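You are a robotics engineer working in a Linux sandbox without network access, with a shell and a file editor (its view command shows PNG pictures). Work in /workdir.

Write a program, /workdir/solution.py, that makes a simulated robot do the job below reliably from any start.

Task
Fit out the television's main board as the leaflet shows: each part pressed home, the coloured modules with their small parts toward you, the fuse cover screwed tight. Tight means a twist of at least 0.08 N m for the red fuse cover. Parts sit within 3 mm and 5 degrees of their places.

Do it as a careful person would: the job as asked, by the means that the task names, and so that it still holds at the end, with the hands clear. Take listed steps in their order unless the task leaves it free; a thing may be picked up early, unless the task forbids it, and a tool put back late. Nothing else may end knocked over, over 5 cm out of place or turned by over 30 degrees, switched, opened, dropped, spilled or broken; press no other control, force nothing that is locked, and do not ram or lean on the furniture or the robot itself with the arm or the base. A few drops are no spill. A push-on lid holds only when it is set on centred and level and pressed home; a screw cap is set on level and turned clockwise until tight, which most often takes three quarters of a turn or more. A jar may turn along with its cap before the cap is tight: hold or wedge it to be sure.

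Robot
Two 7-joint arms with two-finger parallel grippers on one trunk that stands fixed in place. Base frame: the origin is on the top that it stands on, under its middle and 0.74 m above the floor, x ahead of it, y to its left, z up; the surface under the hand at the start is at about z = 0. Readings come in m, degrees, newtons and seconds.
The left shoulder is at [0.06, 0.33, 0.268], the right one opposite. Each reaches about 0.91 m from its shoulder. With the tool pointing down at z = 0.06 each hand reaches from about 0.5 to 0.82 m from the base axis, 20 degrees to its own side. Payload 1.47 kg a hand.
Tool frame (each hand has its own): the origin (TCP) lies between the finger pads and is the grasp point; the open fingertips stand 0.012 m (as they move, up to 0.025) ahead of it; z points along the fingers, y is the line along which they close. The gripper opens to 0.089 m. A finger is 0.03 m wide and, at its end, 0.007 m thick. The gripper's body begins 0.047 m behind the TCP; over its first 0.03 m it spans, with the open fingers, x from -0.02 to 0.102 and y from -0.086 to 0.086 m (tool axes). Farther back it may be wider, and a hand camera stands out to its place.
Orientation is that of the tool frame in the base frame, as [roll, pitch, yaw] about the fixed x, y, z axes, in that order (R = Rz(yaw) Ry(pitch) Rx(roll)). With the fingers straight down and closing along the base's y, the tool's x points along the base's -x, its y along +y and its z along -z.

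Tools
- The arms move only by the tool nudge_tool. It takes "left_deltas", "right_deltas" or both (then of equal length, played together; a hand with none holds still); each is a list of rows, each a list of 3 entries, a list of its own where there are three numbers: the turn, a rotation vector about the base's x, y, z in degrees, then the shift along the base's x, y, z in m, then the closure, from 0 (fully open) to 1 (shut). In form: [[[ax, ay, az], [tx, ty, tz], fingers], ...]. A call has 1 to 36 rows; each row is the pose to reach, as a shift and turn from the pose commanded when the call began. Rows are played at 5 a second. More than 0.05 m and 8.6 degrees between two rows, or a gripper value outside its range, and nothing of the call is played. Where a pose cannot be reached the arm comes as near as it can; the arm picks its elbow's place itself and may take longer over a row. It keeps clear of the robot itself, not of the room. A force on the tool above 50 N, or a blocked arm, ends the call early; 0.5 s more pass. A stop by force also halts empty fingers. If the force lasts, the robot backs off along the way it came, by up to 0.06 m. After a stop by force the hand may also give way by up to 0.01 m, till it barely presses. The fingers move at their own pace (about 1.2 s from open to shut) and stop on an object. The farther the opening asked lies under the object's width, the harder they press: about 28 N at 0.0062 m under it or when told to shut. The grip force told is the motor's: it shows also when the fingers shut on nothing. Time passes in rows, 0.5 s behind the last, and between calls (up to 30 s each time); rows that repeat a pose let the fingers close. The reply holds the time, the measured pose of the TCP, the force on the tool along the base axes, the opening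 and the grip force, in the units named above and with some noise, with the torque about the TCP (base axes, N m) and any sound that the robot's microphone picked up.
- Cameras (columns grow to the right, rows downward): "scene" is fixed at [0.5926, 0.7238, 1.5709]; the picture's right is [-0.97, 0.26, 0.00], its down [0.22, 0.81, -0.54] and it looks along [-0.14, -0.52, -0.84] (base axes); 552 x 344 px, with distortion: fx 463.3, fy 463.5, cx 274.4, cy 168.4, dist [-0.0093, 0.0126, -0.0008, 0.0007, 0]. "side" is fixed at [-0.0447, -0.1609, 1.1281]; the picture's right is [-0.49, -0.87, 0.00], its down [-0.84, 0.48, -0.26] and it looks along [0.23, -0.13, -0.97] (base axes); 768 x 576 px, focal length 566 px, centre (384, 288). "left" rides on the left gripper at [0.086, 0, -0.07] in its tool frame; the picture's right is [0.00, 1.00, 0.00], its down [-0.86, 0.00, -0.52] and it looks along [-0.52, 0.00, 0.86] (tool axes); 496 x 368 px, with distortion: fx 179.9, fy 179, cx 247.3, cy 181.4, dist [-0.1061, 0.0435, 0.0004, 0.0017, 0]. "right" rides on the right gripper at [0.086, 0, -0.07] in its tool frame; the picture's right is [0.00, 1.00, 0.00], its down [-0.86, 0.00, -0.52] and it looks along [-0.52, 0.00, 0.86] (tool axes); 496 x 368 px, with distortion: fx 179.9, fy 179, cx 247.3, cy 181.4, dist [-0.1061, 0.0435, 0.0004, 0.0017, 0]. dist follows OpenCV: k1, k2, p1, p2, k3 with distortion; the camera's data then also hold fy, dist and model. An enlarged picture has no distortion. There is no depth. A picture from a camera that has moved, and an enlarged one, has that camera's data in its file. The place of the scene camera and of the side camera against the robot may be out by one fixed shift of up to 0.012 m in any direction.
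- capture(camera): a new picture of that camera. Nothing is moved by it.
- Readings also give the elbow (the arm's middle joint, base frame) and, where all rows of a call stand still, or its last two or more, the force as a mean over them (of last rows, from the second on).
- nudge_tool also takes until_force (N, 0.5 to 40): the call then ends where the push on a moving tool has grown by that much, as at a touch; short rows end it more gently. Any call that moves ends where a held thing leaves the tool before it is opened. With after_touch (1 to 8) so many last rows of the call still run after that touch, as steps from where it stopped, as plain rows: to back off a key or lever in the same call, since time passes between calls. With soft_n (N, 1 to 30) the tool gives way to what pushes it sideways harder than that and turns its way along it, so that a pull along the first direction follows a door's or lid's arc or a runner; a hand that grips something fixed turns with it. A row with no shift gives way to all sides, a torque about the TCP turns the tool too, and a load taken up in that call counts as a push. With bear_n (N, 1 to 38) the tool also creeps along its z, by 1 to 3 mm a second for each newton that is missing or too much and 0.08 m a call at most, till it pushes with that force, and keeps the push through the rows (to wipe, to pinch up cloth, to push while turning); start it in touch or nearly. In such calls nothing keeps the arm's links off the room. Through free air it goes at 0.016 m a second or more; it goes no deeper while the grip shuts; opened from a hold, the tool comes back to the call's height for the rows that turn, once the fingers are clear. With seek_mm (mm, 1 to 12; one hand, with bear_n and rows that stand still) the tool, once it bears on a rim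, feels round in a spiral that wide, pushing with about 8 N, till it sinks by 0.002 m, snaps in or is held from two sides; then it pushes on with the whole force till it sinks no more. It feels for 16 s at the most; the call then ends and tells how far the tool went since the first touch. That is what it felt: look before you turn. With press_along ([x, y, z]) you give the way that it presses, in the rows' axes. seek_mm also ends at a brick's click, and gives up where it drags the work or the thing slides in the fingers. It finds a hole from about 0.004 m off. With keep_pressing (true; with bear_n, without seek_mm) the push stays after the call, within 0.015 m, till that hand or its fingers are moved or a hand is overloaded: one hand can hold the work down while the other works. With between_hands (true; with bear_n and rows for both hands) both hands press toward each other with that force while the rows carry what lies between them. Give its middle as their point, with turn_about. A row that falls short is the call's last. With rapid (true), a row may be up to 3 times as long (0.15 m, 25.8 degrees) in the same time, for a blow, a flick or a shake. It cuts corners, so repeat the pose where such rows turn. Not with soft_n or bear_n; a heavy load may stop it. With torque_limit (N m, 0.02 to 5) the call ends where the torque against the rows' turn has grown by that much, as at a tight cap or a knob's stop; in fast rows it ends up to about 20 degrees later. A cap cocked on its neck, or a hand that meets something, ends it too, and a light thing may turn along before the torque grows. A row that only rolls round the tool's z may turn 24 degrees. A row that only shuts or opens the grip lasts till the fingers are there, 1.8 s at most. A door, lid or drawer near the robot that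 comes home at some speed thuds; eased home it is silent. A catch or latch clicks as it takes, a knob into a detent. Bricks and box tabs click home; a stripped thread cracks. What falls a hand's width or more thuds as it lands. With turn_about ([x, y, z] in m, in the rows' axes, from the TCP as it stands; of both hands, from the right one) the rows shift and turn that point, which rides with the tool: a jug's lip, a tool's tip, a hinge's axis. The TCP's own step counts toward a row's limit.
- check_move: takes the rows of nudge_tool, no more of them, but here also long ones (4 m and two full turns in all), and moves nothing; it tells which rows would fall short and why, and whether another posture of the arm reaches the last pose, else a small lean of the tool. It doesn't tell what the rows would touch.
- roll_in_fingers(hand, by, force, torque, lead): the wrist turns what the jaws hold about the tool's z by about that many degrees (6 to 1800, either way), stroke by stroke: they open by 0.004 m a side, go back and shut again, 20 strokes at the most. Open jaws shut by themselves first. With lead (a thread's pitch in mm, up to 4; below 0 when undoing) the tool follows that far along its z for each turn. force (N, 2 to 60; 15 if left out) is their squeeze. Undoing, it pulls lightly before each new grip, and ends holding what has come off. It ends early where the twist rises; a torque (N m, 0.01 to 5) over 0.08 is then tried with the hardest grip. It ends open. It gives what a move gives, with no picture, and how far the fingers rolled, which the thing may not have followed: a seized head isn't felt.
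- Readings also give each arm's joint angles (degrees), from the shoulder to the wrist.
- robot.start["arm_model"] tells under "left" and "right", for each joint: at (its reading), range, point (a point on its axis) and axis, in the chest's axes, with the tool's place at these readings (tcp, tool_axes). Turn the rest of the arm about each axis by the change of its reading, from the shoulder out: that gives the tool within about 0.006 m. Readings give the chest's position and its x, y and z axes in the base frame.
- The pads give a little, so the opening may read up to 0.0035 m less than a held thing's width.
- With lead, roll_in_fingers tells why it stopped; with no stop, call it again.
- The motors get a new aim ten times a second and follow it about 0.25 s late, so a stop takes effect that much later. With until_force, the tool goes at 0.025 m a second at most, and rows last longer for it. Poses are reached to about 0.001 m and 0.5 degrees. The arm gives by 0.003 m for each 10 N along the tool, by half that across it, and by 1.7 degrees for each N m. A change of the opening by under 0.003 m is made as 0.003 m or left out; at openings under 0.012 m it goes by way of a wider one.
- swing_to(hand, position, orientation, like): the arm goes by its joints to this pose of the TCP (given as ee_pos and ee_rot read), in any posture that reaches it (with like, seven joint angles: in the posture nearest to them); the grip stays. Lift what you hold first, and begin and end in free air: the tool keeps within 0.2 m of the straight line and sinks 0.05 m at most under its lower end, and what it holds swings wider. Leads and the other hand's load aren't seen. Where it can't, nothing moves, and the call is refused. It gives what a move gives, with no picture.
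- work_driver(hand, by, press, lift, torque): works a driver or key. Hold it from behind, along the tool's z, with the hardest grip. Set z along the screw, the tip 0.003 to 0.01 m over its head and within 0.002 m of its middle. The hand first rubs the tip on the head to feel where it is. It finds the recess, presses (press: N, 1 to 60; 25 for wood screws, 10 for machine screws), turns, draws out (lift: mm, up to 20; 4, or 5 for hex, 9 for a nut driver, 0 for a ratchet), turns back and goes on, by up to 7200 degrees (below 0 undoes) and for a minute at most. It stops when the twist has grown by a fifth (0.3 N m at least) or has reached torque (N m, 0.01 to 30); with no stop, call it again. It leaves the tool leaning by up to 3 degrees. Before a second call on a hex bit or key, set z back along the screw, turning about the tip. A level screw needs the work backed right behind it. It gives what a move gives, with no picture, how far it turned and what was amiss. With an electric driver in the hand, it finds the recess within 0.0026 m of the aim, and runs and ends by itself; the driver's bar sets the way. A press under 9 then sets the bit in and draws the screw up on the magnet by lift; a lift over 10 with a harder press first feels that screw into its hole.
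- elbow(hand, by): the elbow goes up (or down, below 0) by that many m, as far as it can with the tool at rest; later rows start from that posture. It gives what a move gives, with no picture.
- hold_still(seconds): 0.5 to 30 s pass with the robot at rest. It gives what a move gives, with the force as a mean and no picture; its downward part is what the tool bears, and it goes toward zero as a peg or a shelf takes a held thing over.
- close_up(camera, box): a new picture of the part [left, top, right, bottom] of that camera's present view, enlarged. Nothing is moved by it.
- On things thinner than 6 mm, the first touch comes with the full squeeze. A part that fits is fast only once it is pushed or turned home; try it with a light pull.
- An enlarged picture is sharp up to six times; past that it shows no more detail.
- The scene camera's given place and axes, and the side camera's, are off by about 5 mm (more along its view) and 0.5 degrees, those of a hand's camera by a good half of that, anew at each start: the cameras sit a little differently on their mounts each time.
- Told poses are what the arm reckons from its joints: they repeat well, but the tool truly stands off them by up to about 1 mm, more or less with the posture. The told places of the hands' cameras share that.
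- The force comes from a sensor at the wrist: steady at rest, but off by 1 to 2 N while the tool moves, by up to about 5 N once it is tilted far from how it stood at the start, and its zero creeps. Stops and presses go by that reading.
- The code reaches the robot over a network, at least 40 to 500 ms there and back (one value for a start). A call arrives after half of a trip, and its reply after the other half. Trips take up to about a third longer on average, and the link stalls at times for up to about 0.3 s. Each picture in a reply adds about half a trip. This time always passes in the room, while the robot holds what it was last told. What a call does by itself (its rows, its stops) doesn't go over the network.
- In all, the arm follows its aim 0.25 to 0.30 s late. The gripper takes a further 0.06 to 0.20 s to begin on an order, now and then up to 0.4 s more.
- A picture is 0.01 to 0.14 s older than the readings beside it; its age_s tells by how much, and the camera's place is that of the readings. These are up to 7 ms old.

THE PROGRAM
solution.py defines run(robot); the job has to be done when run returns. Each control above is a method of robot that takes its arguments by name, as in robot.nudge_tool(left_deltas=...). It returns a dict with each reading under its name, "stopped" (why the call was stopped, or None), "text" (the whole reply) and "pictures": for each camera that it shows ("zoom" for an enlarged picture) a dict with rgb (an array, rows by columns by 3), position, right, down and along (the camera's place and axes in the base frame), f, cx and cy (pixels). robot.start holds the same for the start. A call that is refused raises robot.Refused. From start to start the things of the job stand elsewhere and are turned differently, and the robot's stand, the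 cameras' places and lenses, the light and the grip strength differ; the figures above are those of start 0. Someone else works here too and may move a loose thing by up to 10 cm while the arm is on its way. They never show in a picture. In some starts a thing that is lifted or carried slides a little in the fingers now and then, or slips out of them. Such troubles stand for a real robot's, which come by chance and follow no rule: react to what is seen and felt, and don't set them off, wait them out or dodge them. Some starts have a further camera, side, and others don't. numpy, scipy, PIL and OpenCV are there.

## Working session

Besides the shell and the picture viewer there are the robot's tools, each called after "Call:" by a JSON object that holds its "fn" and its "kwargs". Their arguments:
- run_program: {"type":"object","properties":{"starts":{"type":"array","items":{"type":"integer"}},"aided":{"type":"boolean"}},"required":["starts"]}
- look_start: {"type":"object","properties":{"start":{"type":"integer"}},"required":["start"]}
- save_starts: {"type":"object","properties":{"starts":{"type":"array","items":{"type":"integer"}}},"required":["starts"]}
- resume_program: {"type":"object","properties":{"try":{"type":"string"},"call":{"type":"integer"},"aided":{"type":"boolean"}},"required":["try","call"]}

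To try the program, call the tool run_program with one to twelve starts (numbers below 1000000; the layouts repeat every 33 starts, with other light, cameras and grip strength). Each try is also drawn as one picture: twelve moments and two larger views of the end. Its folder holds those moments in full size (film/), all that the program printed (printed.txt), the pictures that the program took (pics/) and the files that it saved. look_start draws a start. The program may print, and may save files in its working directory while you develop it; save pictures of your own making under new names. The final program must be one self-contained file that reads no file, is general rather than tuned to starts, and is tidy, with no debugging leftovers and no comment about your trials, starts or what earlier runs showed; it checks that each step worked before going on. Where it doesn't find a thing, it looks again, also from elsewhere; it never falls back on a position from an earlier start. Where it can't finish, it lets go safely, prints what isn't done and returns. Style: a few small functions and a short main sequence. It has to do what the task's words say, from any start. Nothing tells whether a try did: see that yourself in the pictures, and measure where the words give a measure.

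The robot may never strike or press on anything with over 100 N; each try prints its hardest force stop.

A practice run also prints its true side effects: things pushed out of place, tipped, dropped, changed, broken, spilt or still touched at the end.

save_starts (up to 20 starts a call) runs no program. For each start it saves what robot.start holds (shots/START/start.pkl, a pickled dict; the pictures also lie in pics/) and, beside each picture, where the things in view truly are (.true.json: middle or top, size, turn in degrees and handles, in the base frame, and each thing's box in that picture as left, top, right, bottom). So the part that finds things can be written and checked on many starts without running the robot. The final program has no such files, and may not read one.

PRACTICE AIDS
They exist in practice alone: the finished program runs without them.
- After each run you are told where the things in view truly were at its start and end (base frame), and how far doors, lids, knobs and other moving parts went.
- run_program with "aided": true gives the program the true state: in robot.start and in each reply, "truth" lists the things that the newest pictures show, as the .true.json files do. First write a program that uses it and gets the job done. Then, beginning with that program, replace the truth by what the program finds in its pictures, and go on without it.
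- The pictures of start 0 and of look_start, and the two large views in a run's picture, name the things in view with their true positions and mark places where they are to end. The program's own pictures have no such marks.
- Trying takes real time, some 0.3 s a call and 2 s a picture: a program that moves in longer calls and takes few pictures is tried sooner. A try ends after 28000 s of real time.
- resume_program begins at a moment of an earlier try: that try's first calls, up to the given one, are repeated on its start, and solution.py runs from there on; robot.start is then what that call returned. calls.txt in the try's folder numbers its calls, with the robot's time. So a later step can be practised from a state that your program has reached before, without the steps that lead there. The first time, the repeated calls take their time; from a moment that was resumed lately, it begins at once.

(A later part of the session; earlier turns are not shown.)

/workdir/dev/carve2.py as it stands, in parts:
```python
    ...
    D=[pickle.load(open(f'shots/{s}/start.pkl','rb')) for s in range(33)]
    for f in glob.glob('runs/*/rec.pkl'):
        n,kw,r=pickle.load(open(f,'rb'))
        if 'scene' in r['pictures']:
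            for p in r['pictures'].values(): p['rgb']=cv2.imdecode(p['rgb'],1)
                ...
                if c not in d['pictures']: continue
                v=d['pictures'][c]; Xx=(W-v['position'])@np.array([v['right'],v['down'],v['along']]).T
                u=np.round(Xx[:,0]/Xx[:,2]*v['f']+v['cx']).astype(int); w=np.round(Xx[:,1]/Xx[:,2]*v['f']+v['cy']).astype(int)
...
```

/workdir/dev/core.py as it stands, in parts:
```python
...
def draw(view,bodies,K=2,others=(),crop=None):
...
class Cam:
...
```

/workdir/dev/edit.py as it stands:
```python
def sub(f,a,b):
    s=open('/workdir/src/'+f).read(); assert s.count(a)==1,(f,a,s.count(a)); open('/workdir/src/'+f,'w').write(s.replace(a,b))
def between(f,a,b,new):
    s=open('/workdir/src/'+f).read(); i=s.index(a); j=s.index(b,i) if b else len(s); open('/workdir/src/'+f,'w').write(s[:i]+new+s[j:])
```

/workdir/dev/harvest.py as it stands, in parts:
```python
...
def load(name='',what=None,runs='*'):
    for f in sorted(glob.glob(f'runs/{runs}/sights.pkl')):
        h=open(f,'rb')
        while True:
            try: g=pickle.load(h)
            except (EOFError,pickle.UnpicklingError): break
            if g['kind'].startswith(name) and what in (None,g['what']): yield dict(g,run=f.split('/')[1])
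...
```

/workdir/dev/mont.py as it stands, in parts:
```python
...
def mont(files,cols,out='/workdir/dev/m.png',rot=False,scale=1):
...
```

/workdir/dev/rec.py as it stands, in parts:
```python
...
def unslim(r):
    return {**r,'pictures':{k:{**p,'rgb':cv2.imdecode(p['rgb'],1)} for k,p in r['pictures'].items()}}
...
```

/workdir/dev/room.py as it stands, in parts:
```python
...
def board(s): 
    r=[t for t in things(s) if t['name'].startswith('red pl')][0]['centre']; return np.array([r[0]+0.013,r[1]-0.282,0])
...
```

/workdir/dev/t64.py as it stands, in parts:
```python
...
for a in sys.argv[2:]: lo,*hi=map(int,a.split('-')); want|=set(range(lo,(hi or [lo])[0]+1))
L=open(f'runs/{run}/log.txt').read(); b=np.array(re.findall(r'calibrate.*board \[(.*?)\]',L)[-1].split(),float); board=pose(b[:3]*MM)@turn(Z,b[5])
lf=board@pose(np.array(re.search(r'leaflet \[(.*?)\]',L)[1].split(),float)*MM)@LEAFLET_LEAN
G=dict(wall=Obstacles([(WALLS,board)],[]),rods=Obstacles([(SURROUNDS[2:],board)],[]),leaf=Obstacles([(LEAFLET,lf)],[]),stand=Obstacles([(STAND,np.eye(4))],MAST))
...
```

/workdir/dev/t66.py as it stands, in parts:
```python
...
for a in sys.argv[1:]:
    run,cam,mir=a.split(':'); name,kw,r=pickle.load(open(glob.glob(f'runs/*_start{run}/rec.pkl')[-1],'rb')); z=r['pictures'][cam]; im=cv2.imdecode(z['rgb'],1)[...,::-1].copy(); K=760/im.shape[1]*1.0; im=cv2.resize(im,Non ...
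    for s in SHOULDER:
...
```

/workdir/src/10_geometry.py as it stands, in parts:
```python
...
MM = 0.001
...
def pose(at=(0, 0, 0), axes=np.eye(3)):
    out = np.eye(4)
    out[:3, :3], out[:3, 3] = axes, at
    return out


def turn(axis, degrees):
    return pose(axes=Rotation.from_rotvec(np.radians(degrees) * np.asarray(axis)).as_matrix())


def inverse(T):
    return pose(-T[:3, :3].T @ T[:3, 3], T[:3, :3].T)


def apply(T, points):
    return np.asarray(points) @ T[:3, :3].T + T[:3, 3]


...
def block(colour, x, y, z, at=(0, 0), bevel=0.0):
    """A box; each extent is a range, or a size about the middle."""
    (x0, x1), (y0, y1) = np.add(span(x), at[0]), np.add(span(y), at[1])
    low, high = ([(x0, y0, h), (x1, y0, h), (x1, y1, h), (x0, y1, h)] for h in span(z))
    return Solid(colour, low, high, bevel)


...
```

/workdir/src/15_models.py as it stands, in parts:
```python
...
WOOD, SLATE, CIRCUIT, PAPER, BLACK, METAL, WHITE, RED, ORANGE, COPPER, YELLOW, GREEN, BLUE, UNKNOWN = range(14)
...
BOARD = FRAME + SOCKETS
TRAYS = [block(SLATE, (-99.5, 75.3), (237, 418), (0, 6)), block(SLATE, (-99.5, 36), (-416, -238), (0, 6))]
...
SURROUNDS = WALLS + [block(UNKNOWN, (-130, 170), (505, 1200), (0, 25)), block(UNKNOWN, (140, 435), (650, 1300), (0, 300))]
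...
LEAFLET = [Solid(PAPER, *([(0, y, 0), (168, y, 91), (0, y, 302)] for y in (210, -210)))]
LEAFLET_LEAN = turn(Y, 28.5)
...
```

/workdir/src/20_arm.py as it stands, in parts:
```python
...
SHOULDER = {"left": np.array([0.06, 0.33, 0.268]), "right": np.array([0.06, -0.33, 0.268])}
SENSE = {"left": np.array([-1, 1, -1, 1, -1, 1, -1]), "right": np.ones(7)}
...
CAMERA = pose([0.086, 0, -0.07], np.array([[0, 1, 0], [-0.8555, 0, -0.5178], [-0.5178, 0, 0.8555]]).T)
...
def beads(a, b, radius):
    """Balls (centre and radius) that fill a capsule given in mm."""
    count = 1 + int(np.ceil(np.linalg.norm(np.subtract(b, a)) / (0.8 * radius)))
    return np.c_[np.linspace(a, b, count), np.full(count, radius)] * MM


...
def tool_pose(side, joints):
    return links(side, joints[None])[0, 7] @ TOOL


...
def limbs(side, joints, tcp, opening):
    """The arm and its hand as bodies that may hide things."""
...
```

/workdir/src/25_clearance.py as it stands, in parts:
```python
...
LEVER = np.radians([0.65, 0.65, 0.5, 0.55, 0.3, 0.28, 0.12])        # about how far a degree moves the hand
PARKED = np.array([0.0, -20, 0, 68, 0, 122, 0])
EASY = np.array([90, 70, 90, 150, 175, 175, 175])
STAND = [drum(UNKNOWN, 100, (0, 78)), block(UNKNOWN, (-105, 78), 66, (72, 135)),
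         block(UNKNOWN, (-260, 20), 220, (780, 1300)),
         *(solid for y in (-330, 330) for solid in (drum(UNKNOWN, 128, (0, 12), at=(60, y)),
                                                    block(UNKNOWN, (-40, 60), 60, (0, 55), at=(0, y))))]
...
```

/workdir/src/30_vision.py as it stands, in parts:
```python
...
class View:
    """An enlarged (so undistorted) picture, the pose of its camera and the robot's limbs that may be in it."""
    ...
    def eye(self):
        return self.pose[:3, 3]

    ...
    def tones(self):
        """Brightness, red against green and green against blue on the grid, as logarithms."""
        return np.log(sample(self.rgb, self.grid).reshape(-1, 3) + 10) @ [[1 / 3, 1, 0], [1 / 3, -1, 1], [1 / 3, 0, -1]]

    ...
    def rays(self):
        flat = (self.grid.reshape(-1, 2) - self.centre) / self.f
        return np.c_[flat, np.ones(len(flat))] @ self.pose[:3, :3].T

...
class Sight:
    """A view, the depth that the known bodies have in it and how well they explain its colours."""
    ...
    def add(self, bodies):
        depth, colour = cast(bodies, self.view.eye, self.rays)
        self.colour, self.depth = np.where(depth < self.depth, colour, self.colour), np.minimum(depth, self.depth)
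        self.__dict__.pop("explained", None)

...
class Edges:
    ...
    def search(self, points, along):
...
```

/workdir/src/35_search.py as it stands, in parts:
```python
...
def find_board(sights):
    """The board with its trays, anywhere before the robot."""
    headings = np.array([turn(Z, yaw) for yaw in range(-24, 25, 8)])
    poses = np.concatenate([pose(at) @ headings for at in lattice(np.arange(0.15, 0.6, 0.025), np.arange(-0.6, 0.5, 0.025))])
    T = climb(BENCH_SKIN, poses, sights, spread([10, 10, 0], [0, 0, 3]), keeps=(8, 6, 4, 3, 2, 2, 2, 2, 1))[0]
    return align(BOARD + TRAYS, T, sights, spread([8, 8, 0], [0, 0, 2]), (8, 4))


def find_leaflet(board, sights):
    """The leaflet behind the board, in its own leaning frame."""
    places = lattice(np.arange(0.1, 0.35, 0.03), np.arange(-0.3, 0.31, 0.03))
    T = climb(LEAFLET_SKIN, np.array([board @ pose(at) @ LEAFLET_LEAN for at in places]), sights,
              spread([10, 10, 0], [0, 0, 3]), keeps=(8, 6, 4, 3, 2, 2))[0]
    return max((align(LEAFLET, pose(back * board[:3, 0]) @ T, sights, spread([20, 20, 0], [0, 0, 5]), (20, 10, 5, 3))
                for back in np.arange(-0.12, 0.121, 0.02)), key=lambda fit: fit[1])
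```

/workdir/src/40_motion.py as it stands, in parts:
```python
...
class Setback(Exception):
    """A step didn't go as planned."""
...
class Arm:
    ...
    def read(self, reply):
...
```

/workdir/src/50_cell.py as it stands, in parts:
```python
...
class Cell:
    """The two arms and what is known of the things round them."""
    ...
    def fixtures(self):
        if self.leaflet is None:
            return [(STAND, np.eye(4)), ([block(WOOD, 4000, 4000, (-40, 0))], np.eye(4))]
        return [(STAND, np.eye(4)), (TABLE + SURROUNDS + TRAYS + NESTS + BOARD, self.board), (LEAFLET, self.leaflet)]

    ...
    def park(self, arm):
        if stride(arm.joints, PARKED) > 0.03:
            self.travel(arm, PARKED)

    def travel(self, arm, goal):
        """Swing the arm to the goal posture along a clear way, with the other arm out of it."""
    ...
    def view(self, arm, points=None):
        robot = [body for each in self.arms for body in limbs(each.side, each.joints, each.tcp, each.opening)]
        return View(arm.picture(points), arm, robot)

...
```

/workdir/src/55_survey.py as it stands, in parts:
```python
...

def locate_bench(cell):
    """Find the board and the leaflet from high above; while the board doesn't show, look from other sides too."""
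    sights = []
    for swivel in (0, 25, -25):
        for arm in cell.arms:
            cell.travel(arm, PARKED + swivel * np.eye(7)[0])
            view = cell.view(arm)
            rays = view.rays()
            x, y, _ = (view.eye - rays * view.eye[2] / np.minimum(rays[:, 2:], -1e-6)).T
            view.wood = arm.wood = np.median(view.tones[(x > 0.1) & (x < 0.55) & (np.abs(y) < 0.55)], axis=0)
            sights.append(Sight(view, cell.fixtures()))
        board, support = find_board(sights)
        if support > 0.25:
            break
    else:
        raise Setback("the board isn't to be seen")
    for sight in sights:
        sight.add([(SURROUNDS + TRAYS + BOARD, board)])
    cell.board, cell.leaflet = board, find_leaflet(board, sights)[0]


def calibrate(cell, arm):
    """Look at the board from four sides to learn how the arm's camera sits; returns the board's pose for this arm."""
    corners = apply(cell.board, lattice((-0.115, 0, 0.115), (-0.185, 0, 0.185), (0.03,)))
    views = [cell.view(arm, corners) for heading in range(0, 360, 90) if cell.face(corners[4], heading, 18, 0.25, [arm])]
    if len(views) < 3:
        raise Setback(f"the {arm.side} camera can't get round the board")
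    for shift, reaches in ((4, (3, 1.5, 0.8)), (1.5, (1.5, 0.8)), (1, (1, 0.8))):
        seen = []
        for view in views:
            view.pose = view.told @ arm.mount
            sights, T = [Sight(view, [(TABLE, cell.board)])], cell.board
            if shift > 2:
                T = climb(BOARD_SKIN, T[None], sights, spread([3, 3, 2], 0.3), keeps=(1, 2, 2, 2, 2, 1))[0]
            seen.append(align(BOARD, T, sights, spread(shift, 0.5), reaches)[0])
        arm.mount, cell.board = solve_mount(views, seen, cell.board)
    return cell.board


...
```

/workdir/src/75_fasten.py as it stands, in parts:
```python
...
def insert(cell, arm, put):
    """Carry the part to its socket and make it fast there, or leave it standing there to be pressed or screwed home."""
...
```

```bash
cd /workdir/dev; export OMP_NUM_THREADS=1 OPENBLAS_NUM_THREADS=1; cat > /tmp/e.py <<'E'
from edit import *
between('20_arm.py','LIMBS = [','LINK_BALLS =','''LIMBS = [(0, beads((0, 0, -240), (0, 0, -110), 50)), (1, beads((0, 0, -70), (0, 0, 5), 52)),
         (2, beads((0, 65, 0), (0, 65, 110), 50)), (2, beads((0, 0, 130), (0, 0, 200), 48)),
         (3, beads((12, 0, 230), (52, 15, 293), 52)), (4, beads((52, -84, 290), (-25, -62, 375), 55)),
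         (4, beads((-25, 0, 385), (-25, 0, 470), 45)), (5, beads((-25, -30, 500), (-25, -60, 530), 33)),
         (5, beads((-25, -68, 560), (-25, -85, 635), 35)), (6, beads((-25, -55, 635), (-25, 10, 635), 43)),
         (6, beads((-101, 0, 615), (-101, 0, 700), 42))]
''')
E
cat edit.py; PYTHONPATH=. python3 /tmp/e.py; grep -n -A7 "^LIMBS" ../src/20_arm.py; cd ..; cat dev/cover.py | head -40; for f in runs/02[789]*/log.txt; do s=${f:14:3}; echo "$((s%33)) $s $(grep -m1 locate_bench $f | cut -c25-) $(grep calibrate $f | tail -1 | sed 's/.*board//')"; done | sort -n
```

```text
def sub(f,a,b):
    s=open('/workdir/src/'+f).read(); assert s.count(a)==1,(f,a,s.count(a)); open('/workdir/src/'+f,'w').write(s.replace(a,b))
def between(f,a,b,new):
    s=open('/workdir/src/'+f).read(); i=s.index(a); j=s.index(b,i) if b else len(s); open('/workdir/src/'+f,'w').write(s[:i]+new+s[j:])
21:LIMBS = [(0, beads((0, 0, -240), (0, 0, -110), 50)), (1, beads((0, 0, -70), (0, 0, 5), 52)),
22-         (2, beads((0, 65, 0), (0, 65, 110), 50)), (2, beads((0, 0, 130), (0, 0, 200), 48)),
23-         (3, beads((12, 0, 230), (52, 15, 293), 52)), (4, beads((52, -84, 290), (-25, -62, 375), 55)),
24-         (4, beads((-25, 0, 385), (-25, 0, 470), 45)), (5, beads((-25, -30, 500), (-25, -60, 530), 33)),
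25-         (5, beads((-25, -68, 560), (-25, -85, 635), 35)), (6, beads((-25, -55, 635), (-25, 10, 635), 43)),
26-         (6, beads((-101, 0, 615), (-101, 0, 700), 42))]
27-LINK_BALLS = np.vstack([balls for _, balls in LIMBS])
28-LINK_OF = np.concatenate([[link] * len(balls) for link, balls in LIMBS])
from core import *
from layouts import things
from label1 import NAMES
F=pickle.load(open('dev/found13.pkl','rb'))
class Fake:
    start={f'{s}_{k}':v for s in SHOULDER for k,v in dict(ee_pos=[0,0,1],ee_rot=[0,0,0],contact_force=[0,0,0],opening=.089).items()}
    start.update({f'{s}_joint angles':PARKED*SENSE[s] for s in SHOULDER})
def world(s,flip):
    T=things(s); red=[t for t in T if t['name'].startswith('red pl')][0]['centre']; B=pose([red[0]+.013,red[1]-.282,0])
    cell=Cell(Fake); cell.board=B
    for t in T:
        k=NAMES[t['name'][:6]]; R=turn(Z,t['yaw']-90+(180 if 'plug' in t['name'] else 180*flip))@turn(Y,t['tilt'] if t['tilt']<40 else 90)
        c=np.array(t['centre']); 
        if t['tilt']>40: c[2]=max(c[2],k.half[0])
        cell.parts.append(Part(k,pose(c)@R@pose(-k.middle)))
    if s in F:
        cell.leaflet=F[s][0]@LEAFLET_LEAN; cell.parts+=[Part(COVER,pose(apply(P,COVER.middle)*[1,1,0])) for n,P in F[s][1] if n=='fuse cover']
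    else:
        for u in np.arange(.15,.24,.01):
            cell.leaflet=B@pose([u,0,0])@LEAFLET_LEAN
            if not any(abs(p.middle[1]-B[1,3])<.2 and p.middle[0]-B[0,3]>u-.035 for p in cell.parts): break
    return cell
def test(a):
    s,flip=a; cell=world(s,flip); line=''; t0=time.time(); worst=0
    for kind,at in STEPS:
        seat=cell.board@pose(np.r_[at,kind.seat]*MM); part=next((p for p in cell.parts if p.kind is kind and not p.home),None)
        if part is None: part=Part(kind,seat,True); cell.parts.append(part); line+=' -'; continue
        t=time.time()
        try:
            m=Planner(cell,part,seat,0).first_move()
            if m is None: raise Setback()
            line+=' %s%d%s'%(m.arm.side[0],m.stopovers,'(%d/%d)'%(lean_of(part.pose@m.grasp.tool),lean_of(m.put.pose@m.grasp.tool)) if V else '')
            if m.stopovers>(abs(part.pose[2,2])<.7): line+='!'+kind.name[:4]
        except Setback as e: line+=' FAIL:'+kind.name[:5]+str((apply(inverse(cell.board),part.middle)*1e3).round())
        worst=max(worst,time.time()-t)
        part.pose,part.home=seat,True
    print(s,flip,'%.1f %.1f'%(time.time()-t0,worst),line,flush=True)
V='v' in sys.argv
if __name__=='__main__':
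    from multiprocessing import Pool
1 430 [ 362.3 -139.5    0. ] leaflet [219.2  25.8  -0. ]  [ 359.8 -139.7   -0.4    0.1   -0.    -0. ]
2 431 [357.7  61.5  -0. ] leaflet [214.   1.  -0.]  [360.8  59.9  -0.3  -0.   -0.1  -0.1]
3 432 2s) [ 361.8 -334.9    0. ] leaflet [153.7 -51.   -0. ]  [ 359.9 -339.    -0.3    0.    -0.    -0.1]
4 433 [308.8  62.8   0. ] leaflet [223.2  -3.   -0. ]  [308.9  60.1   0.1   0.   -0.   -0. ]
5 434 [359.6 -87.4   0. ] leaflet [223.1  -0.2  -0. ]  [360.1 -90.7  -0.3  -0.   -0.1  -0.1]
6 435 [356.9  65.6  -0. ] leaflet [222.6  17.7  -0. ]  [360.3  61.    0.1   0.   -0.   -0.2]
7 436 [ 362.4 -137.4    0. ] leaflet [209.8  10.2   0. ]  [ 360.4 -139.5   -0.5    0.    -0.1    0. ]
8 437 [ 363.9 -135.2   -0. ] leaflet [212.9 -37.6  -0. ]  [ 359.8 -141.4   -0.1   -0.1   -0.    -0.1]
9 438 2s) [266.1  61.3   0. ] leaflet [187.7  54.8  -0. ]  [259.8  60.8  -0.5   0.   -0.    0.1]
10 439 [ 354.3 -139.1   -0. ] leaflet [206.8 -37.6  -0. ]  [ 360.  -140.6   -0.4    0.1   -0.    -0.1]
11 440 [366.4  64.4  -0. ] leaflet [224.4  -0.6   0. ]  [359.1  60.3   0.3  -0.   -0.1  -0.1]
12 441 2s) [ 308.7 -187.4   -0. ] leaflet [222.3  -1.8  -0. ]  [ 308.9 -189.8   -0.3   -0.    -0.    -0. ]
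13 442 [361.4  11.3  -0. ] leaflet [223.7  -0.    0. ]  [359.1  10.   -0.1   0.   -0.   -0. ]
14 443 2s) [358.9 -38.5   0. ] leaflet [224.8  22.7   0. ]  [359.6 -39.1  -0.3  -0.   -0.    0. ]
15 444 [359.9  61.4  -0. ] leaflet [222.1  -0.6   0. ]  [359.6  59.3  -0.5  -0.   -0.   -0. ]
16 445 [357.5  61.5  -0. ] leaflet [218.9  10.   -0. ]  [360.4  59.3   0.2  -0.   -0.   -0.1]
17 446 2s) [361.3  60.3   0. ] leaflet [ 211.3 -117.1    0. ]  [359.4  59.3   0.3   0.   -0.1  -0. ]
18 447 2s) [353.8  60.9  -0. ] leaflet [208.5  -7.    0. ]  [359.6  60.3  -1.1  -0.   -0.    0. ]
19 448 2s) [364.2  61.9   0. ] leaflet [193.3  78.2  -0. ]  [359.7  60.2  -0.2  -0.   -0.1  -0. ]
20 449 2s) [351.2  63.4  -0. ] leaflet [214.2  11.    0. ]  [359.1  60.5   0.5  -0.   -0.    0.2]
21 450 2s) [ 362.  -234.2    0. ] leaflet [209.7 -19.3   0. ]  [ 359.3 -239.8   -0.1    0.1   -0.1    0.1]
22 451 2s) [311.6 -83.5   0. ] leaflet [221.9  -1.7   0. ]  [308.9 -90.1   0.1   0.   -0.1  -0.2]
23 452 2s) [359.6 -36.8   0. ] leaflet [222.7  -0.4   0. ]  [360.  -40.1  -0.4  -0.1  -0.   -0. ]
24 453 2s) [363.1  62.6   0. ] leaflet [218.4 -57.6   0. ]  [359.   60.2  -0.1   0.   -0.   -0.1]
```

```bash
cd /workdir; export OMP_NUM_THREADS=1 OPENBLAS_NUM_THREADS=1; cat > dev/t67.py <<'E'
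# leaflet estimate (red) and nominal (green) over the scene picture
from core import *
import re
ims=[]
for run in sys.argv[1:]:
    d=glob.glob(f'runs/*_start{run}')[-1]; name,kw,r=pickle.load(open(d+'/rec.pkl','rb'))
    if 'scene' not in r['pictures']: continue
    z=r['pictures']['scene']; im=cv2.imdecode(z['rgb'],1)[...,::-1].copy(); K=1; 
    L=open(d+'/log.txt').read(); b=np.array(re.findall(r'calibrate.*board \[(.*?)\]',L)[-1].split(),float); board=pose(b[:3]*MM)@turn(Z,b[5])
    est=np.array(re.search(r'leaflet \[(.*?)\]',L)[1].split(),float)
    for at,col in ((est,(0,0,255)),(np.array([223,0,0]),(0,255,0))):
        c=apply(board@pose(at*MM)@LEAFLET_LEAN,LEAFLET[0].corners); l=(c-z['position'])@np.array([z['right'],z['down'],z['along']]).T; uv=(l[:,:2]/l[:,2:]*z['f']+[z['cx'],z['cy']])*K
        for i,j in ((0,1),(1,2),(2,0),(3,4),(4,5),(5,3),(0,3),(1,4),(2,5)): cv2.line(im,tuple(uv[i].astype(int)),tuple(uv[j].astype(int)),col,1)
    cv2.putText(im,run,(5,15),0,.5,(0,255,255),1); ims.append(im)
mont(ims,3)
E
python3 dev/t67.py 432 438 446 448 453 437 439 430 443
```

```text
(no output)
```

View /workdir/dev/m.png

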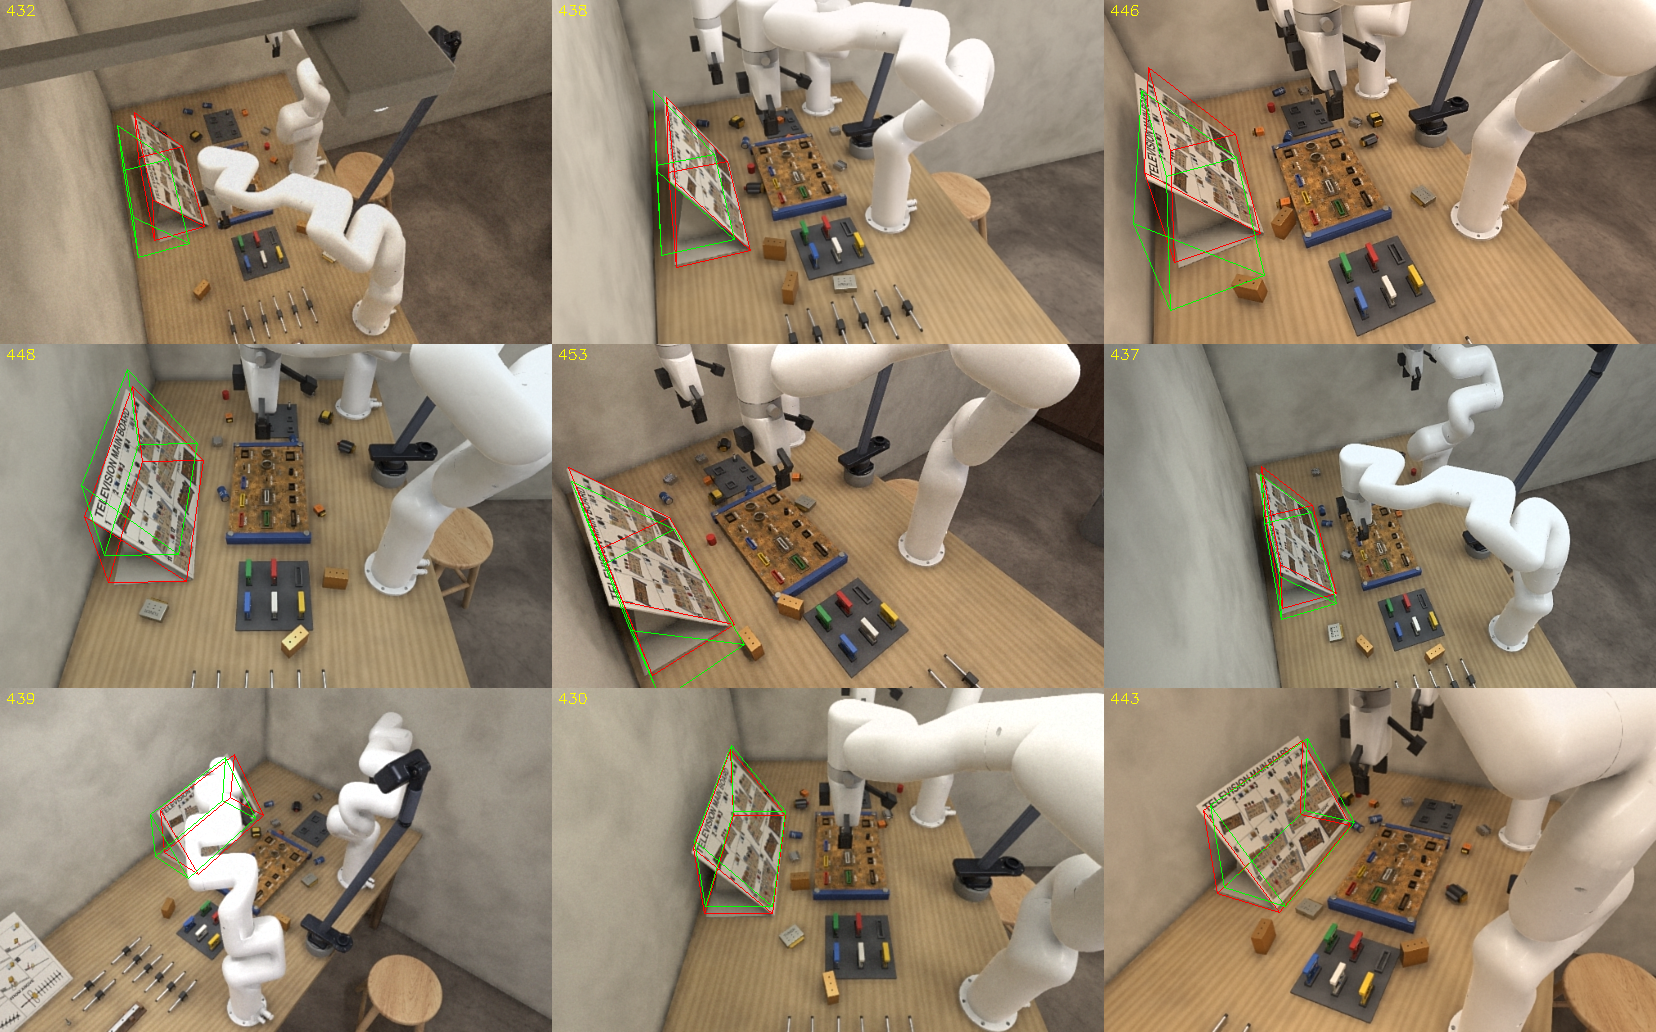

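```bash
cd /workdir; grep -n "heat s\|SETBACK\|STEP [3-6]" runs/029_start446/log.txt | cut -c1-200 | head -50; cat dev/t46.py; cat dev/t55.py
```

```text
14: 147   264 inspect(2s) heat sink [ 194 -161    6] ->  [ 192.8 -158.7   10.3] z[ 52 -86   1] y[86 52 -2]  (hea:0.54)
18: 194   350 inspect(4s) heat sink [612 173  17] -> NOTHING  (hea:0.14 hea*:0.09)
19: 202   367 inspect(2s) heat sink [618 157  13] ->  [608.7 157.8  17.2] z[99 12  6] y[  8 -88  48]  (hea:0.30 hea*:0.08)
24: 266   474 survey(51s) missing [] green  [407 341  31]; blue m [406 428  31]; red mo [347 341  32]; yellow [287 427  32]; white  [347 427  32]; fuse [ 287 -326   23]; tuner [149 213   8]; flybac [1
54: 403   717 ==== STEP 3 flyback transformer
64: 460   832 SETBACK the flyback transformer slipped out of the fingers
67: 477   862 survey(3s) missing [] green  [407 341  31]; white  [347 427  32]; fuse [ 287 -326   23]; tuner [149 213   8]; power  [ 131 -136   19]; heat s [ 193 -159   10]; shield [501 168  27]; shie
92: 631  1157 ==== STEP 4 heat sink
93: 646  1184 inspect(2s) heat sink [609 158  17] -> NOTHING  (hea:0.05 hea*:0.03)
94: 646  1184 SETBACK the heat sink isn't where it was
95: 659  1208 inspect heat sink [415  -1  36] -> NOTHING  ()
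96: 671  1227 inspect(3s) heat sink [643 183  18] ->  [624.1 161.7  21.6] z[100   8  -2] y[  0 -16 -99]  (hea:0.52 hea*:0.49)
97: 671  1227 survey(4s) missing [] green  [407 341  31]; white  [347 427  32]; fuse [ 287 -326   23]; tuner [149 213   8]; power  [ 131 -136   19]; heat s [ 193 -159   10]; shield [501 168  27]; shie
98: 680  1240 inspect(2s) heat sink [624 162  22] -> NOTHING  (hea:0.19 hea*:0.19)
99: 680  1240 SETBACK the heat sink isn't where it was
100: 694  1264 inspect(2s) heat sink [636 177  17] -> NOTHING  (hea:0.27 hea*:0.18)
101: 704  1282 inspect(3s) heat sink [620 176  18] ->  [605.9 160.1  24.3] z[71 14 69] y[ 69   3 -72]  (hea:0.13 hea*:0.17)
102: 704  1282 survey(6s) missing [] green  [407 341  31]; white  [347 427  32]; fuse [ 287 -326   23]; tuner [149 213   8]; power  [ 131 -136   19]; heat s [ 193 -159   10]; shield [501 168  27]; shi
103: 715  1300 inspect(2s) heat sink [606 160  24] -> NOTHING  (hea:0.29 hea*:0.15)
104: 715  1300 SETBACK the heat sink isn't where it was
105: 727  1322 inspect(2s) heat sink [610 158  16] -> NOTHING  (hea:0.03 hea*:0.05)
106: 735  1333 inspect heat sink [590 156  17] -> NOTHING  (hea:0.22 hea*:0.03)
107: 743  1348 inspect(2s) heat sink [657 163  16] -> NOTHING  (hea:0.09 hea*:0.12)
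108: 755  1367 inspect heat sink [355 211  48] -> NOTHING  ()
109: 763  1379 inspect(2s) heat sink [561 160  17] -> NOTHING  (hea:0.08 hea*:0.09)
110: 778  1406 inspect heat sink [432 -11  46] -> NOTHING  ()
111: 791  1427 inspect(2s) heat sink [751 250  10] -> NOTHING  (hea:0.08 hea*:0.02)
112: 799  1441 inspect heat sink [753 230   9] -> NOTHING  ()
113: 809  1456 inspect heat sink [748 284  10] -> NOTHING  ()
114: 818  1472 inspect(3s) heat sink [746 301   9] -> NOTHING  (hea:0.02 hea*:0.02)
115: 827  1487 inspect(3s) heat sink [754 212  10] -> NOTHING  (hea:0.07 hea*:0.08)
116: 846  1522 inspect(2s) heat sink [ 588 -247   16] -> NOTHING  (hea:0.23 hea*:0.05)
117: 861  1547 inspect(3s) heat sink [374  12  46] -> NOTHING  (hea:0.10 hea*:0.19)
118: 905  1628 inspect(7s) heat sink [ 297 -415    8] ->  [ 296.3 -415.5   10.4] z[ -7 100   0] y[-100   -7    0]  (hea:0.58 hea:0.43 hea*:0.55)
119: 905  1628 survey(35s) missing [] green  [407 341  31]; white  [347 427  32]; fuse [ 287 -326   23]; tuner [149 213   8]; power  [ 131 -136   19]; heat s [ 193 -159   10]; shield [501 168  27]; sh
120: 914  1648 inspect(2s) heat sink [ 193 -159   10] ->  [ 192.5 -158.6   10.3] z[ 53 -85   1] y[85 53  0]  (hea:0.67)
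125: 954  1728 inspect(2s) heat sink [170  59  17] ->  [168.4  61.4  17.8] z[  0  -1 100] y[87 49  0]  (hea:0.68)
133: 994  1799 insert(2s) RESULT heat sink True
134: 994  1799 ==== STEP 5 heat sink
135:1005  1818 inspect(2s) heat sink [ 296 -415   10] ->  [ 296.3 -414.6    9.5] z[ -7 100   0] y[-100   -7    0]  (hea:0.65)
140:1051  1912 inspect(2s) heat sink [170  59  17] ->  [168.1  60.6  17.3] z[ -1   0 100] y[88 48  0]  (hea:0.59)
148:1088  1979 insert(2s) RESULT heat sink True
149:1088  1979 ==== STEP 6 white module
174:1191  2163 SETBACK the shield can slipped out of the fingers
217:1389  2552 SETBACK the capacitor slipped out of the fingers
# t46.py run:call ... raw and fitted crops of kept sights (any kind of entry)
from harvest import *
ims=[]; size=int(sys.argv[1])
for a in sys.argv[2:]:
    run,call=a.split(':')
    for g in load('',None,run):
        if abs(g['call']-int(call))>0: continue
        k=NAMED[g['kind']]; t=truth_of(g)
        for d in g['sights']:
            s=unpack(d); print(a,g['what'],k.name,'gain',judge(k.skin,g['pose'][None],[s])[:,0],'sup %.2f'%align(k.solids,g['pose'],[s],spread(.01,.01),(.8,))[1])
            for im in (s.view.rgb[...,::-1].astype(np.uint8),draw(s.view,[(k.solids,g['pose'])],K=2)):
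                f=size/max(im.shape); ims.append(cv2.resize(im,None,fx=f,fy=f,interpolation=cv2.INTER_AREA))
mont(ims,4)
# t55.py run x y lo hi: pictures of a run that show the point best
from core import *
run=sys.argv[1]; p=np.array([float(sys.argv[2]),float(sys.argv[3]),10])*MM; lo,hi=int(sys.argv[4]),int(sys.argv[5]); out=[]
f=open(f'/workdir/runs/{run}/rec.pkl','rb'); n=-1
while True:
    try: name,kw,r=pickle.load(f)
    except EOFError: break
    n+=1
    if lo<=n<=hi and name=='close_up' and not isinstance(r,str):
        z=r['pictures']['zoom']; im=cv2.imdecode(z['rgb'],1); l=np.array([z['right'],z['down'],z['along']])@(p-z['position']); uv=l[:2]/l[2]*z['f']+[z['cx'],z['cy']]
        if l[2]>0 and (uv>20).all() and (uv<np.array(im.shape[1::-1])-20).all():
            im=im[...,::-1].copy(); cv2.circle(im,tuple(uv.astype(int).tolist()),int(.04/l[2]*z['f']),(255,0,255),1); cv2.putText(im,str(n),(5,20),0,.7,(0,255,0),2); out.append((l[2],im))
out.sort(key=lambda o:o[0]); print(len(out)); K=int(sys.argv[6]) if len(sys.argv)>6 else 2
ims=[cv2.resize(im,None,fx=500/max(im.shape),fy=500/max(im.shape),interpolation=cv2.INTER_AREA) for _,im in out[:K]]; mont(ims,2)
```

```bash
cd /workdir; export OMP_NUM_THREADS=1 OPENBLAS_NUM_THREADS=1; python3 dev/t55.py 029_start446 610 160 150 760 4; cat dev/rec.py | head -60
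```

```text
31
import pickle,cv2,numpy as np,glob
def records(run):
    f=open(glob.glob(f'/workdir/runs/{run}')[0]+'/rec.pkl','rb'); out=[]
    while True:
        try: out.append(pickle.load(f))
        except EOFError: return out
def unslim(r):
    return {**r,'pictures':{k:{**p,'rgb':cv2.imdecode(p['rgb'],1)} for k,p in r['pictures'].items()}}
class Stop(BaseException): pass
class Replay:
    class Refused(Exception): pass
    def __init__(s,run,until=10**9): s.R=records(run); s.start=unslim(s.R[0][2]); s.k=0; s.until=until
    def __getattr__(s,name):
        def f(**kw):
            s.k+=1
            if s.k>=len(s.R) or s.k>s.until or s.R[s.k][0]!=name: raise Stop(s.k)
            r=s.R[s.k][2]
            if isinstance(r,str): raise s.Refused(r)
            return unslim(r)
        return f
def replay(run,until=10**9,patch=None):
    """Runs the try's own program on its replies; returns its globals, with the calls of some functions in CALLS."""
    G={'REPLAY':int(run.split('start')[1])+33*4*1000,'__name__':'sol'}
    import sys,types; m=types.ModuleType('sol'); m.__dict__.update(G); sys.modules['sol']=m; G=m.__dict__
    exec(compile(open(f'/workdir/runs/{run}/solution.py').read(),'sol','exec'),G)
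    if patch: patch(G)
    try: G['run'](Replay(run,until))
    except Stop as e: G['STOPPED']=e
    return G
```

View /workdir/dev/m.png

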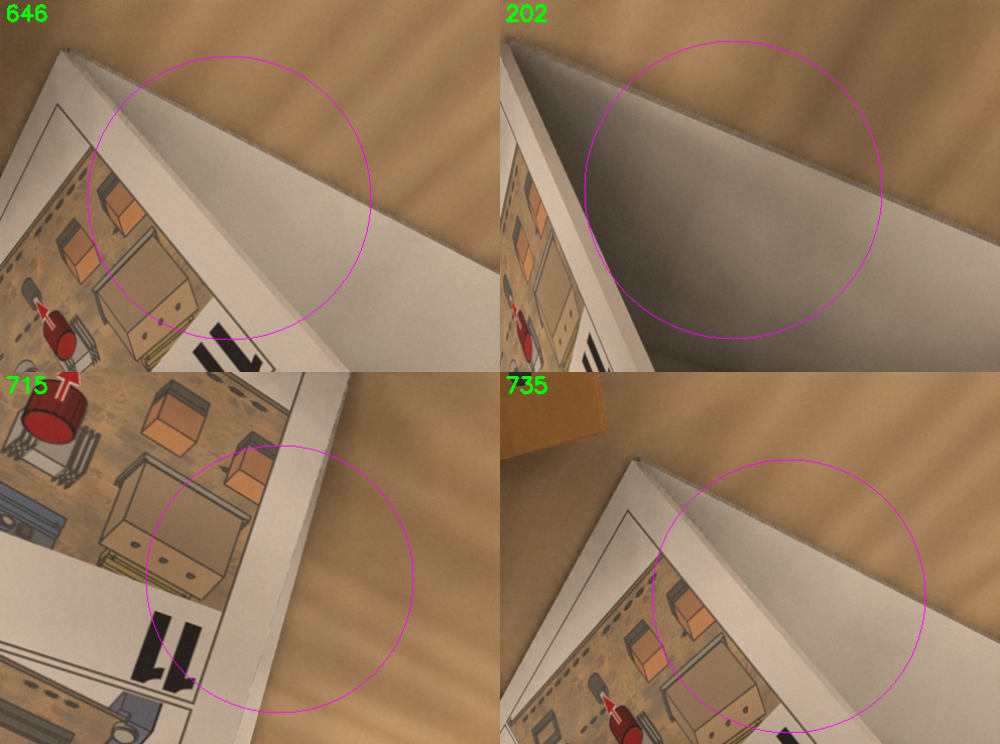

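```bash
cd /workdir; export OMP_NUM_THREADS=1 OPENBLAS_NUM_THREADS=1; cat > dev/t68.py <<'E'
# replay locate_bench and draw the leaflet
from core import *
from rec import *
import core
def first(run,n=8):
    f=open(glob.glob(f'runs/*_start{run}')[-1]+'/rec.pkl','rb'); return [pickle.load(f) for _ in range(n)]
def sights_of(run):
    R=first(run,14); r0=R[0][2]; state={s:r0 for s in SHOULDER}; out=[]
    for name,kw,r in R[1:]:
        if isinstance(r,str): continue
        if name!='close_up': last=r; continue
        if len(out)==2: break
        lim=[b for s in SHOULDER for b in limbs(s,np.array(last[s+'_joint angles'])*SENSE[s],pose(last[s+'_ee_pos'],Rotation.from_euler('xyz',last[s+'_ee_rot'],degrees=True).as_matrix()),.089)]
        p=unslim(r)['pictures']['zoom']; view=View(p,Cam(np.zeros(3)),lim); rays=view.rays(); x,y,_=(view.eye-rays*view.eye[2]/np.minimum(rays[:,2:],-1e-6)).T
        view.wood=np.median(view.tones[(x>.1)&(x<.55)&(np.abs(y)<.55)],axis=0); out.append(Sight(view,[(STAND,np.eye(4)),([block(WOOD,4000,4000,(-40,0))],np.eye(4))]))
    return out
if __name__=='__main__':
    ims=[]
    for run in sys.argv[1:]:
        S=sights_of(run); B,sup=find_board(S)
        for s in S: s.add([(SURROUNDS+TRAYS+BOARD,B)])
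        T,sup=find_leaflet(B,S); print(run,(inverse(B)@T)[:3,3]*1e3,np.degrees(np.arctan2(-T[0,1],T[1,1])),sup)
        for s in S: ims.append(draw(s.view,[(LEAFLET,T)],K=1))
    mont(ims,2)
E
python3 dev/t68.py 446 448
```

```text
446 [ 211.31 -117.13    0.  ] 5.971126716016046 0.42314917582949774
448 [231.45  71.65   0.  ] -0.6732190169880763 0.43635028464848385
```

View /workdir/dev/m.png

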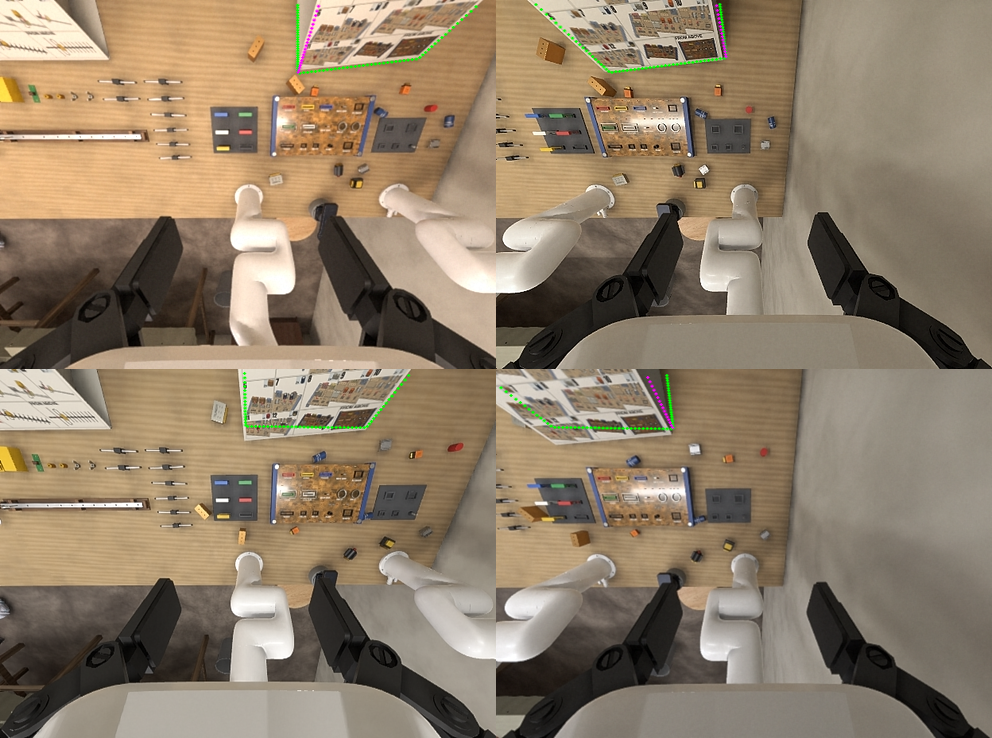

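```bash
cd /workdir; export OMP_NUM_THREADS=1 OPENBLAS_NUM_THREADS=1; cat > /tmp/t.py <<'E'
import sys; sys.path.insert(0,'/workdir/dev')
from core import *
for d in (0,-30,30):
    q=PARKED+d*np.eye(7)[5]; T=tool_pose('right',q); C=T@CAMERA; print(d,T[:3,3],T[:3,2],C[:3,3],C[:3,2],C[:3,1])
E
python3 /tmp/t.py; cat dev/build.py; cat dev/s15.py
```

```text
0 [ 0.33 -0.33  0.62] [ 0.17  0.   -0.98] [ 0.4  -0.33  0.7 ] [-0.36  0.   -0.93] [-0.93  0.    0.36]
-30 [ 0.43 -0.33  0.71] [ 0.64  0.   -0.77] [ 0.45 -0.33  0.82] [ 0.15  0.   -0.99] [-0.99  0.   -0.15]
30 [ 0.2  -0.33  0.59] [-0.34  0.   -0.94] [ 0.3  -0.33  0.63] [-0.78  0.   -0.63] [-0.63  0.    0.78]
import sys,glob
files=sorted(glob.glob('/workdir/src/[0-9]*.py'))+sys.argv[1:]
open('/workdir/solution.py','w').write('\n\n'.join(open(f).read().rstrip()+'\n' for f in files))
# drop practice: each listed part is dropped once on its way
DROPPED=set(); DR=np.random.default_rng(START)
ONLY=globals().get('ONLY',[0,1,2,6,7,15])
_lift=lift
def lift(cell,arm):
    _lift(cell,arm)
    if STEP[0] in DROPPED: return
    DROPPED.add(STEP[0]); mode=DR.choice(4); seat=STEP[1]
    if mode:
        goal=MOVE[0].put.joints
        if mode<3:
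            way=find_way(arm.side,arm.joints,goal,arm.hand(),cell.airspace(arm,cell.other(arm).joints),RNG)
            if way:
                for hop in arm.hops(arm.joints+(way[0]-arm.joints)*DR.uniform(.3,.8),1): arm.swing(hop)
        else: cell.travel(arm,goal)
    P('DROP mode',mode,arm.part.kind.name,'at',apply(inverse(cell.board),arm.tcp[:3,3])*1e3)
    arm.set_opening(arm.opening+8*MM); arm.set_opening(0)
STEP=[0,None]; MOVE=[None]
_deliver=deliver
def deliver(cell,part,move,*a):
    MOVE[0]=move; return _deliver(cell,part,move,*a)
class Enough(Exception): pass
LIMIT=[1e9]
_face=Cell.face
def _f(s,*a,**k):
    if NOW[1]>LIMIT[0]: raise Enough()
    return _face(s,*a,**k)
Cell.face=_f
def _run(robot):
    cell=Cell(robot); get_bearings(cell); survey(cell,STEPS[0][0],cell.board)
    for i in ONLY:
        kind,at=STEPS[i]; STEP[:]=i,cell.board @ pose(np.r_[at, kind.seat] * MM); t=NOW[1]; LIMIT[0]=t+700
        try: fit(cell,kind,STEP[1]); P('OUTCOME',kind.name,'ok %.0f'%(NOW[1]-t))
        except (Setback,Enough) as e:
            P('OUTCOME',kind.name,'FAILED %.0f'%(NOW[1]-t),e); cell.parts.append(Part(kind,pose((3,3,0)),True))
    for arm in cell.arms: cell.park(arm)
```

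```bash
cd /workdir/dev; cat > /tmp/e.py <<'E'
from edit import *
between('55_survey.py','def locate_bench','def calibrate','''def overview(cell, arm, joints):
    cell.travel(arm, joints)
    view = cell.view(arm)
    rays = view.rays()
    x, y, _ = (view.eye - rays * view.eye[2] / np.minimum(rays[:, 2:], -1e-6)).T
    view.wood = arm.wood = np.median(view.tones[(x > 0.1) & (x < 0.55) & (np.abs(y) < 0.55)], axis=0)
    return Sight(view, cell.fixtures())


def locate_bench(cell):
    """Find the board and the leaflet from high above; while one of them doesn't show, look from other sides too."""
    ahead, below = [], []
    for swivel in np.outer((0, 25, 50), np.eye(7)[0]):
        for arm in cell.arms:
            ahead.append(overview(cell, arm, LOOKOUT + swivel))
            below.append(overview(cell, arm, PARKED + swivel))
        board, support = find_board(below)
        if support > 0.25:
            leaflet, support = find_leaflet(board, ahead)
            if support > 0.25:
                cell.board, cell.leaflet = board, leaflet
                return
    raise Setback("the board and its leaflet aren't to be seen")


''')
sub('25_clearance.py','PARKED = np.array([0.0, -20, 0, 68, 0, 122, 0])','PARKED, LOOKOUT = np.array([[0.0, -20, 0, 68, 0, 122, 0], [0, -20, 0, 68, 0, 92, 0]])')
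E
PYTHONPATH=. python3 /tmp/e.py; cd ..; cat > dev/s16.py <<'E'
# only the first looks
def _run(robot):
    cell=Cell(robot); locate_bench(cell)
    for arm in cell.arms: cell.park(arm)
E
grep -n "is not PARKED\|PARKED" src/*.py | cut -c1-150; python3 dev/build.py dev/hooks.py dev/s16.py
```

```text
src/25_clearance.py:5:PARKED, LOOKOUT = np.array([[0.0, -20, 0, 68, 0, 122, 0], [0, -20, 0, 68, 0, 92, 0]])
src/25_clearance.py:86:        nodes = (start + share * (goal - start)) * (1 - raised) + raised * PARKED
src/50_cell.py:53:    def obstacles(self, arm, bodies, other_at=PARKED):
src/50_cell.py:59:    def airspace(self, arm, other_at=PARKED):
src/50_cell.py:70:        if stride(arm.joints, PARKED) > 0.03:
src/50_cell.py:71:            self.travel(arm, PARKED)
src/50_cell.py:76:        if goal is not PARKED:
src/50_cell.py:118:                              - min(0.15, stride(arm.joints, PARKED)))
src/55_survey.py:18:            below.append(overview(cell, arm, PARKED + swivel))
```

```bash
cd /workdir/dev; cat > /tmp/e.py <<'E'
from edit import *
sub('55_survey.py','''            ahead.append(overview(cell, arm, LOOKOUT + swivel))
            below.append(overview(cell, arm, PARKED + swivel))
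''','''            below.append(overview(cell, arm, PARKED + swivel))
            ahead.append(overview(cell, arm, LOOKOUT + swivel))
''')
E
PYTHONPATH=. python3 /tmp/e.py; cd ..; python3 dev/build.py dev/hooks.py dev/s16.py
```

```text
(no output)
```

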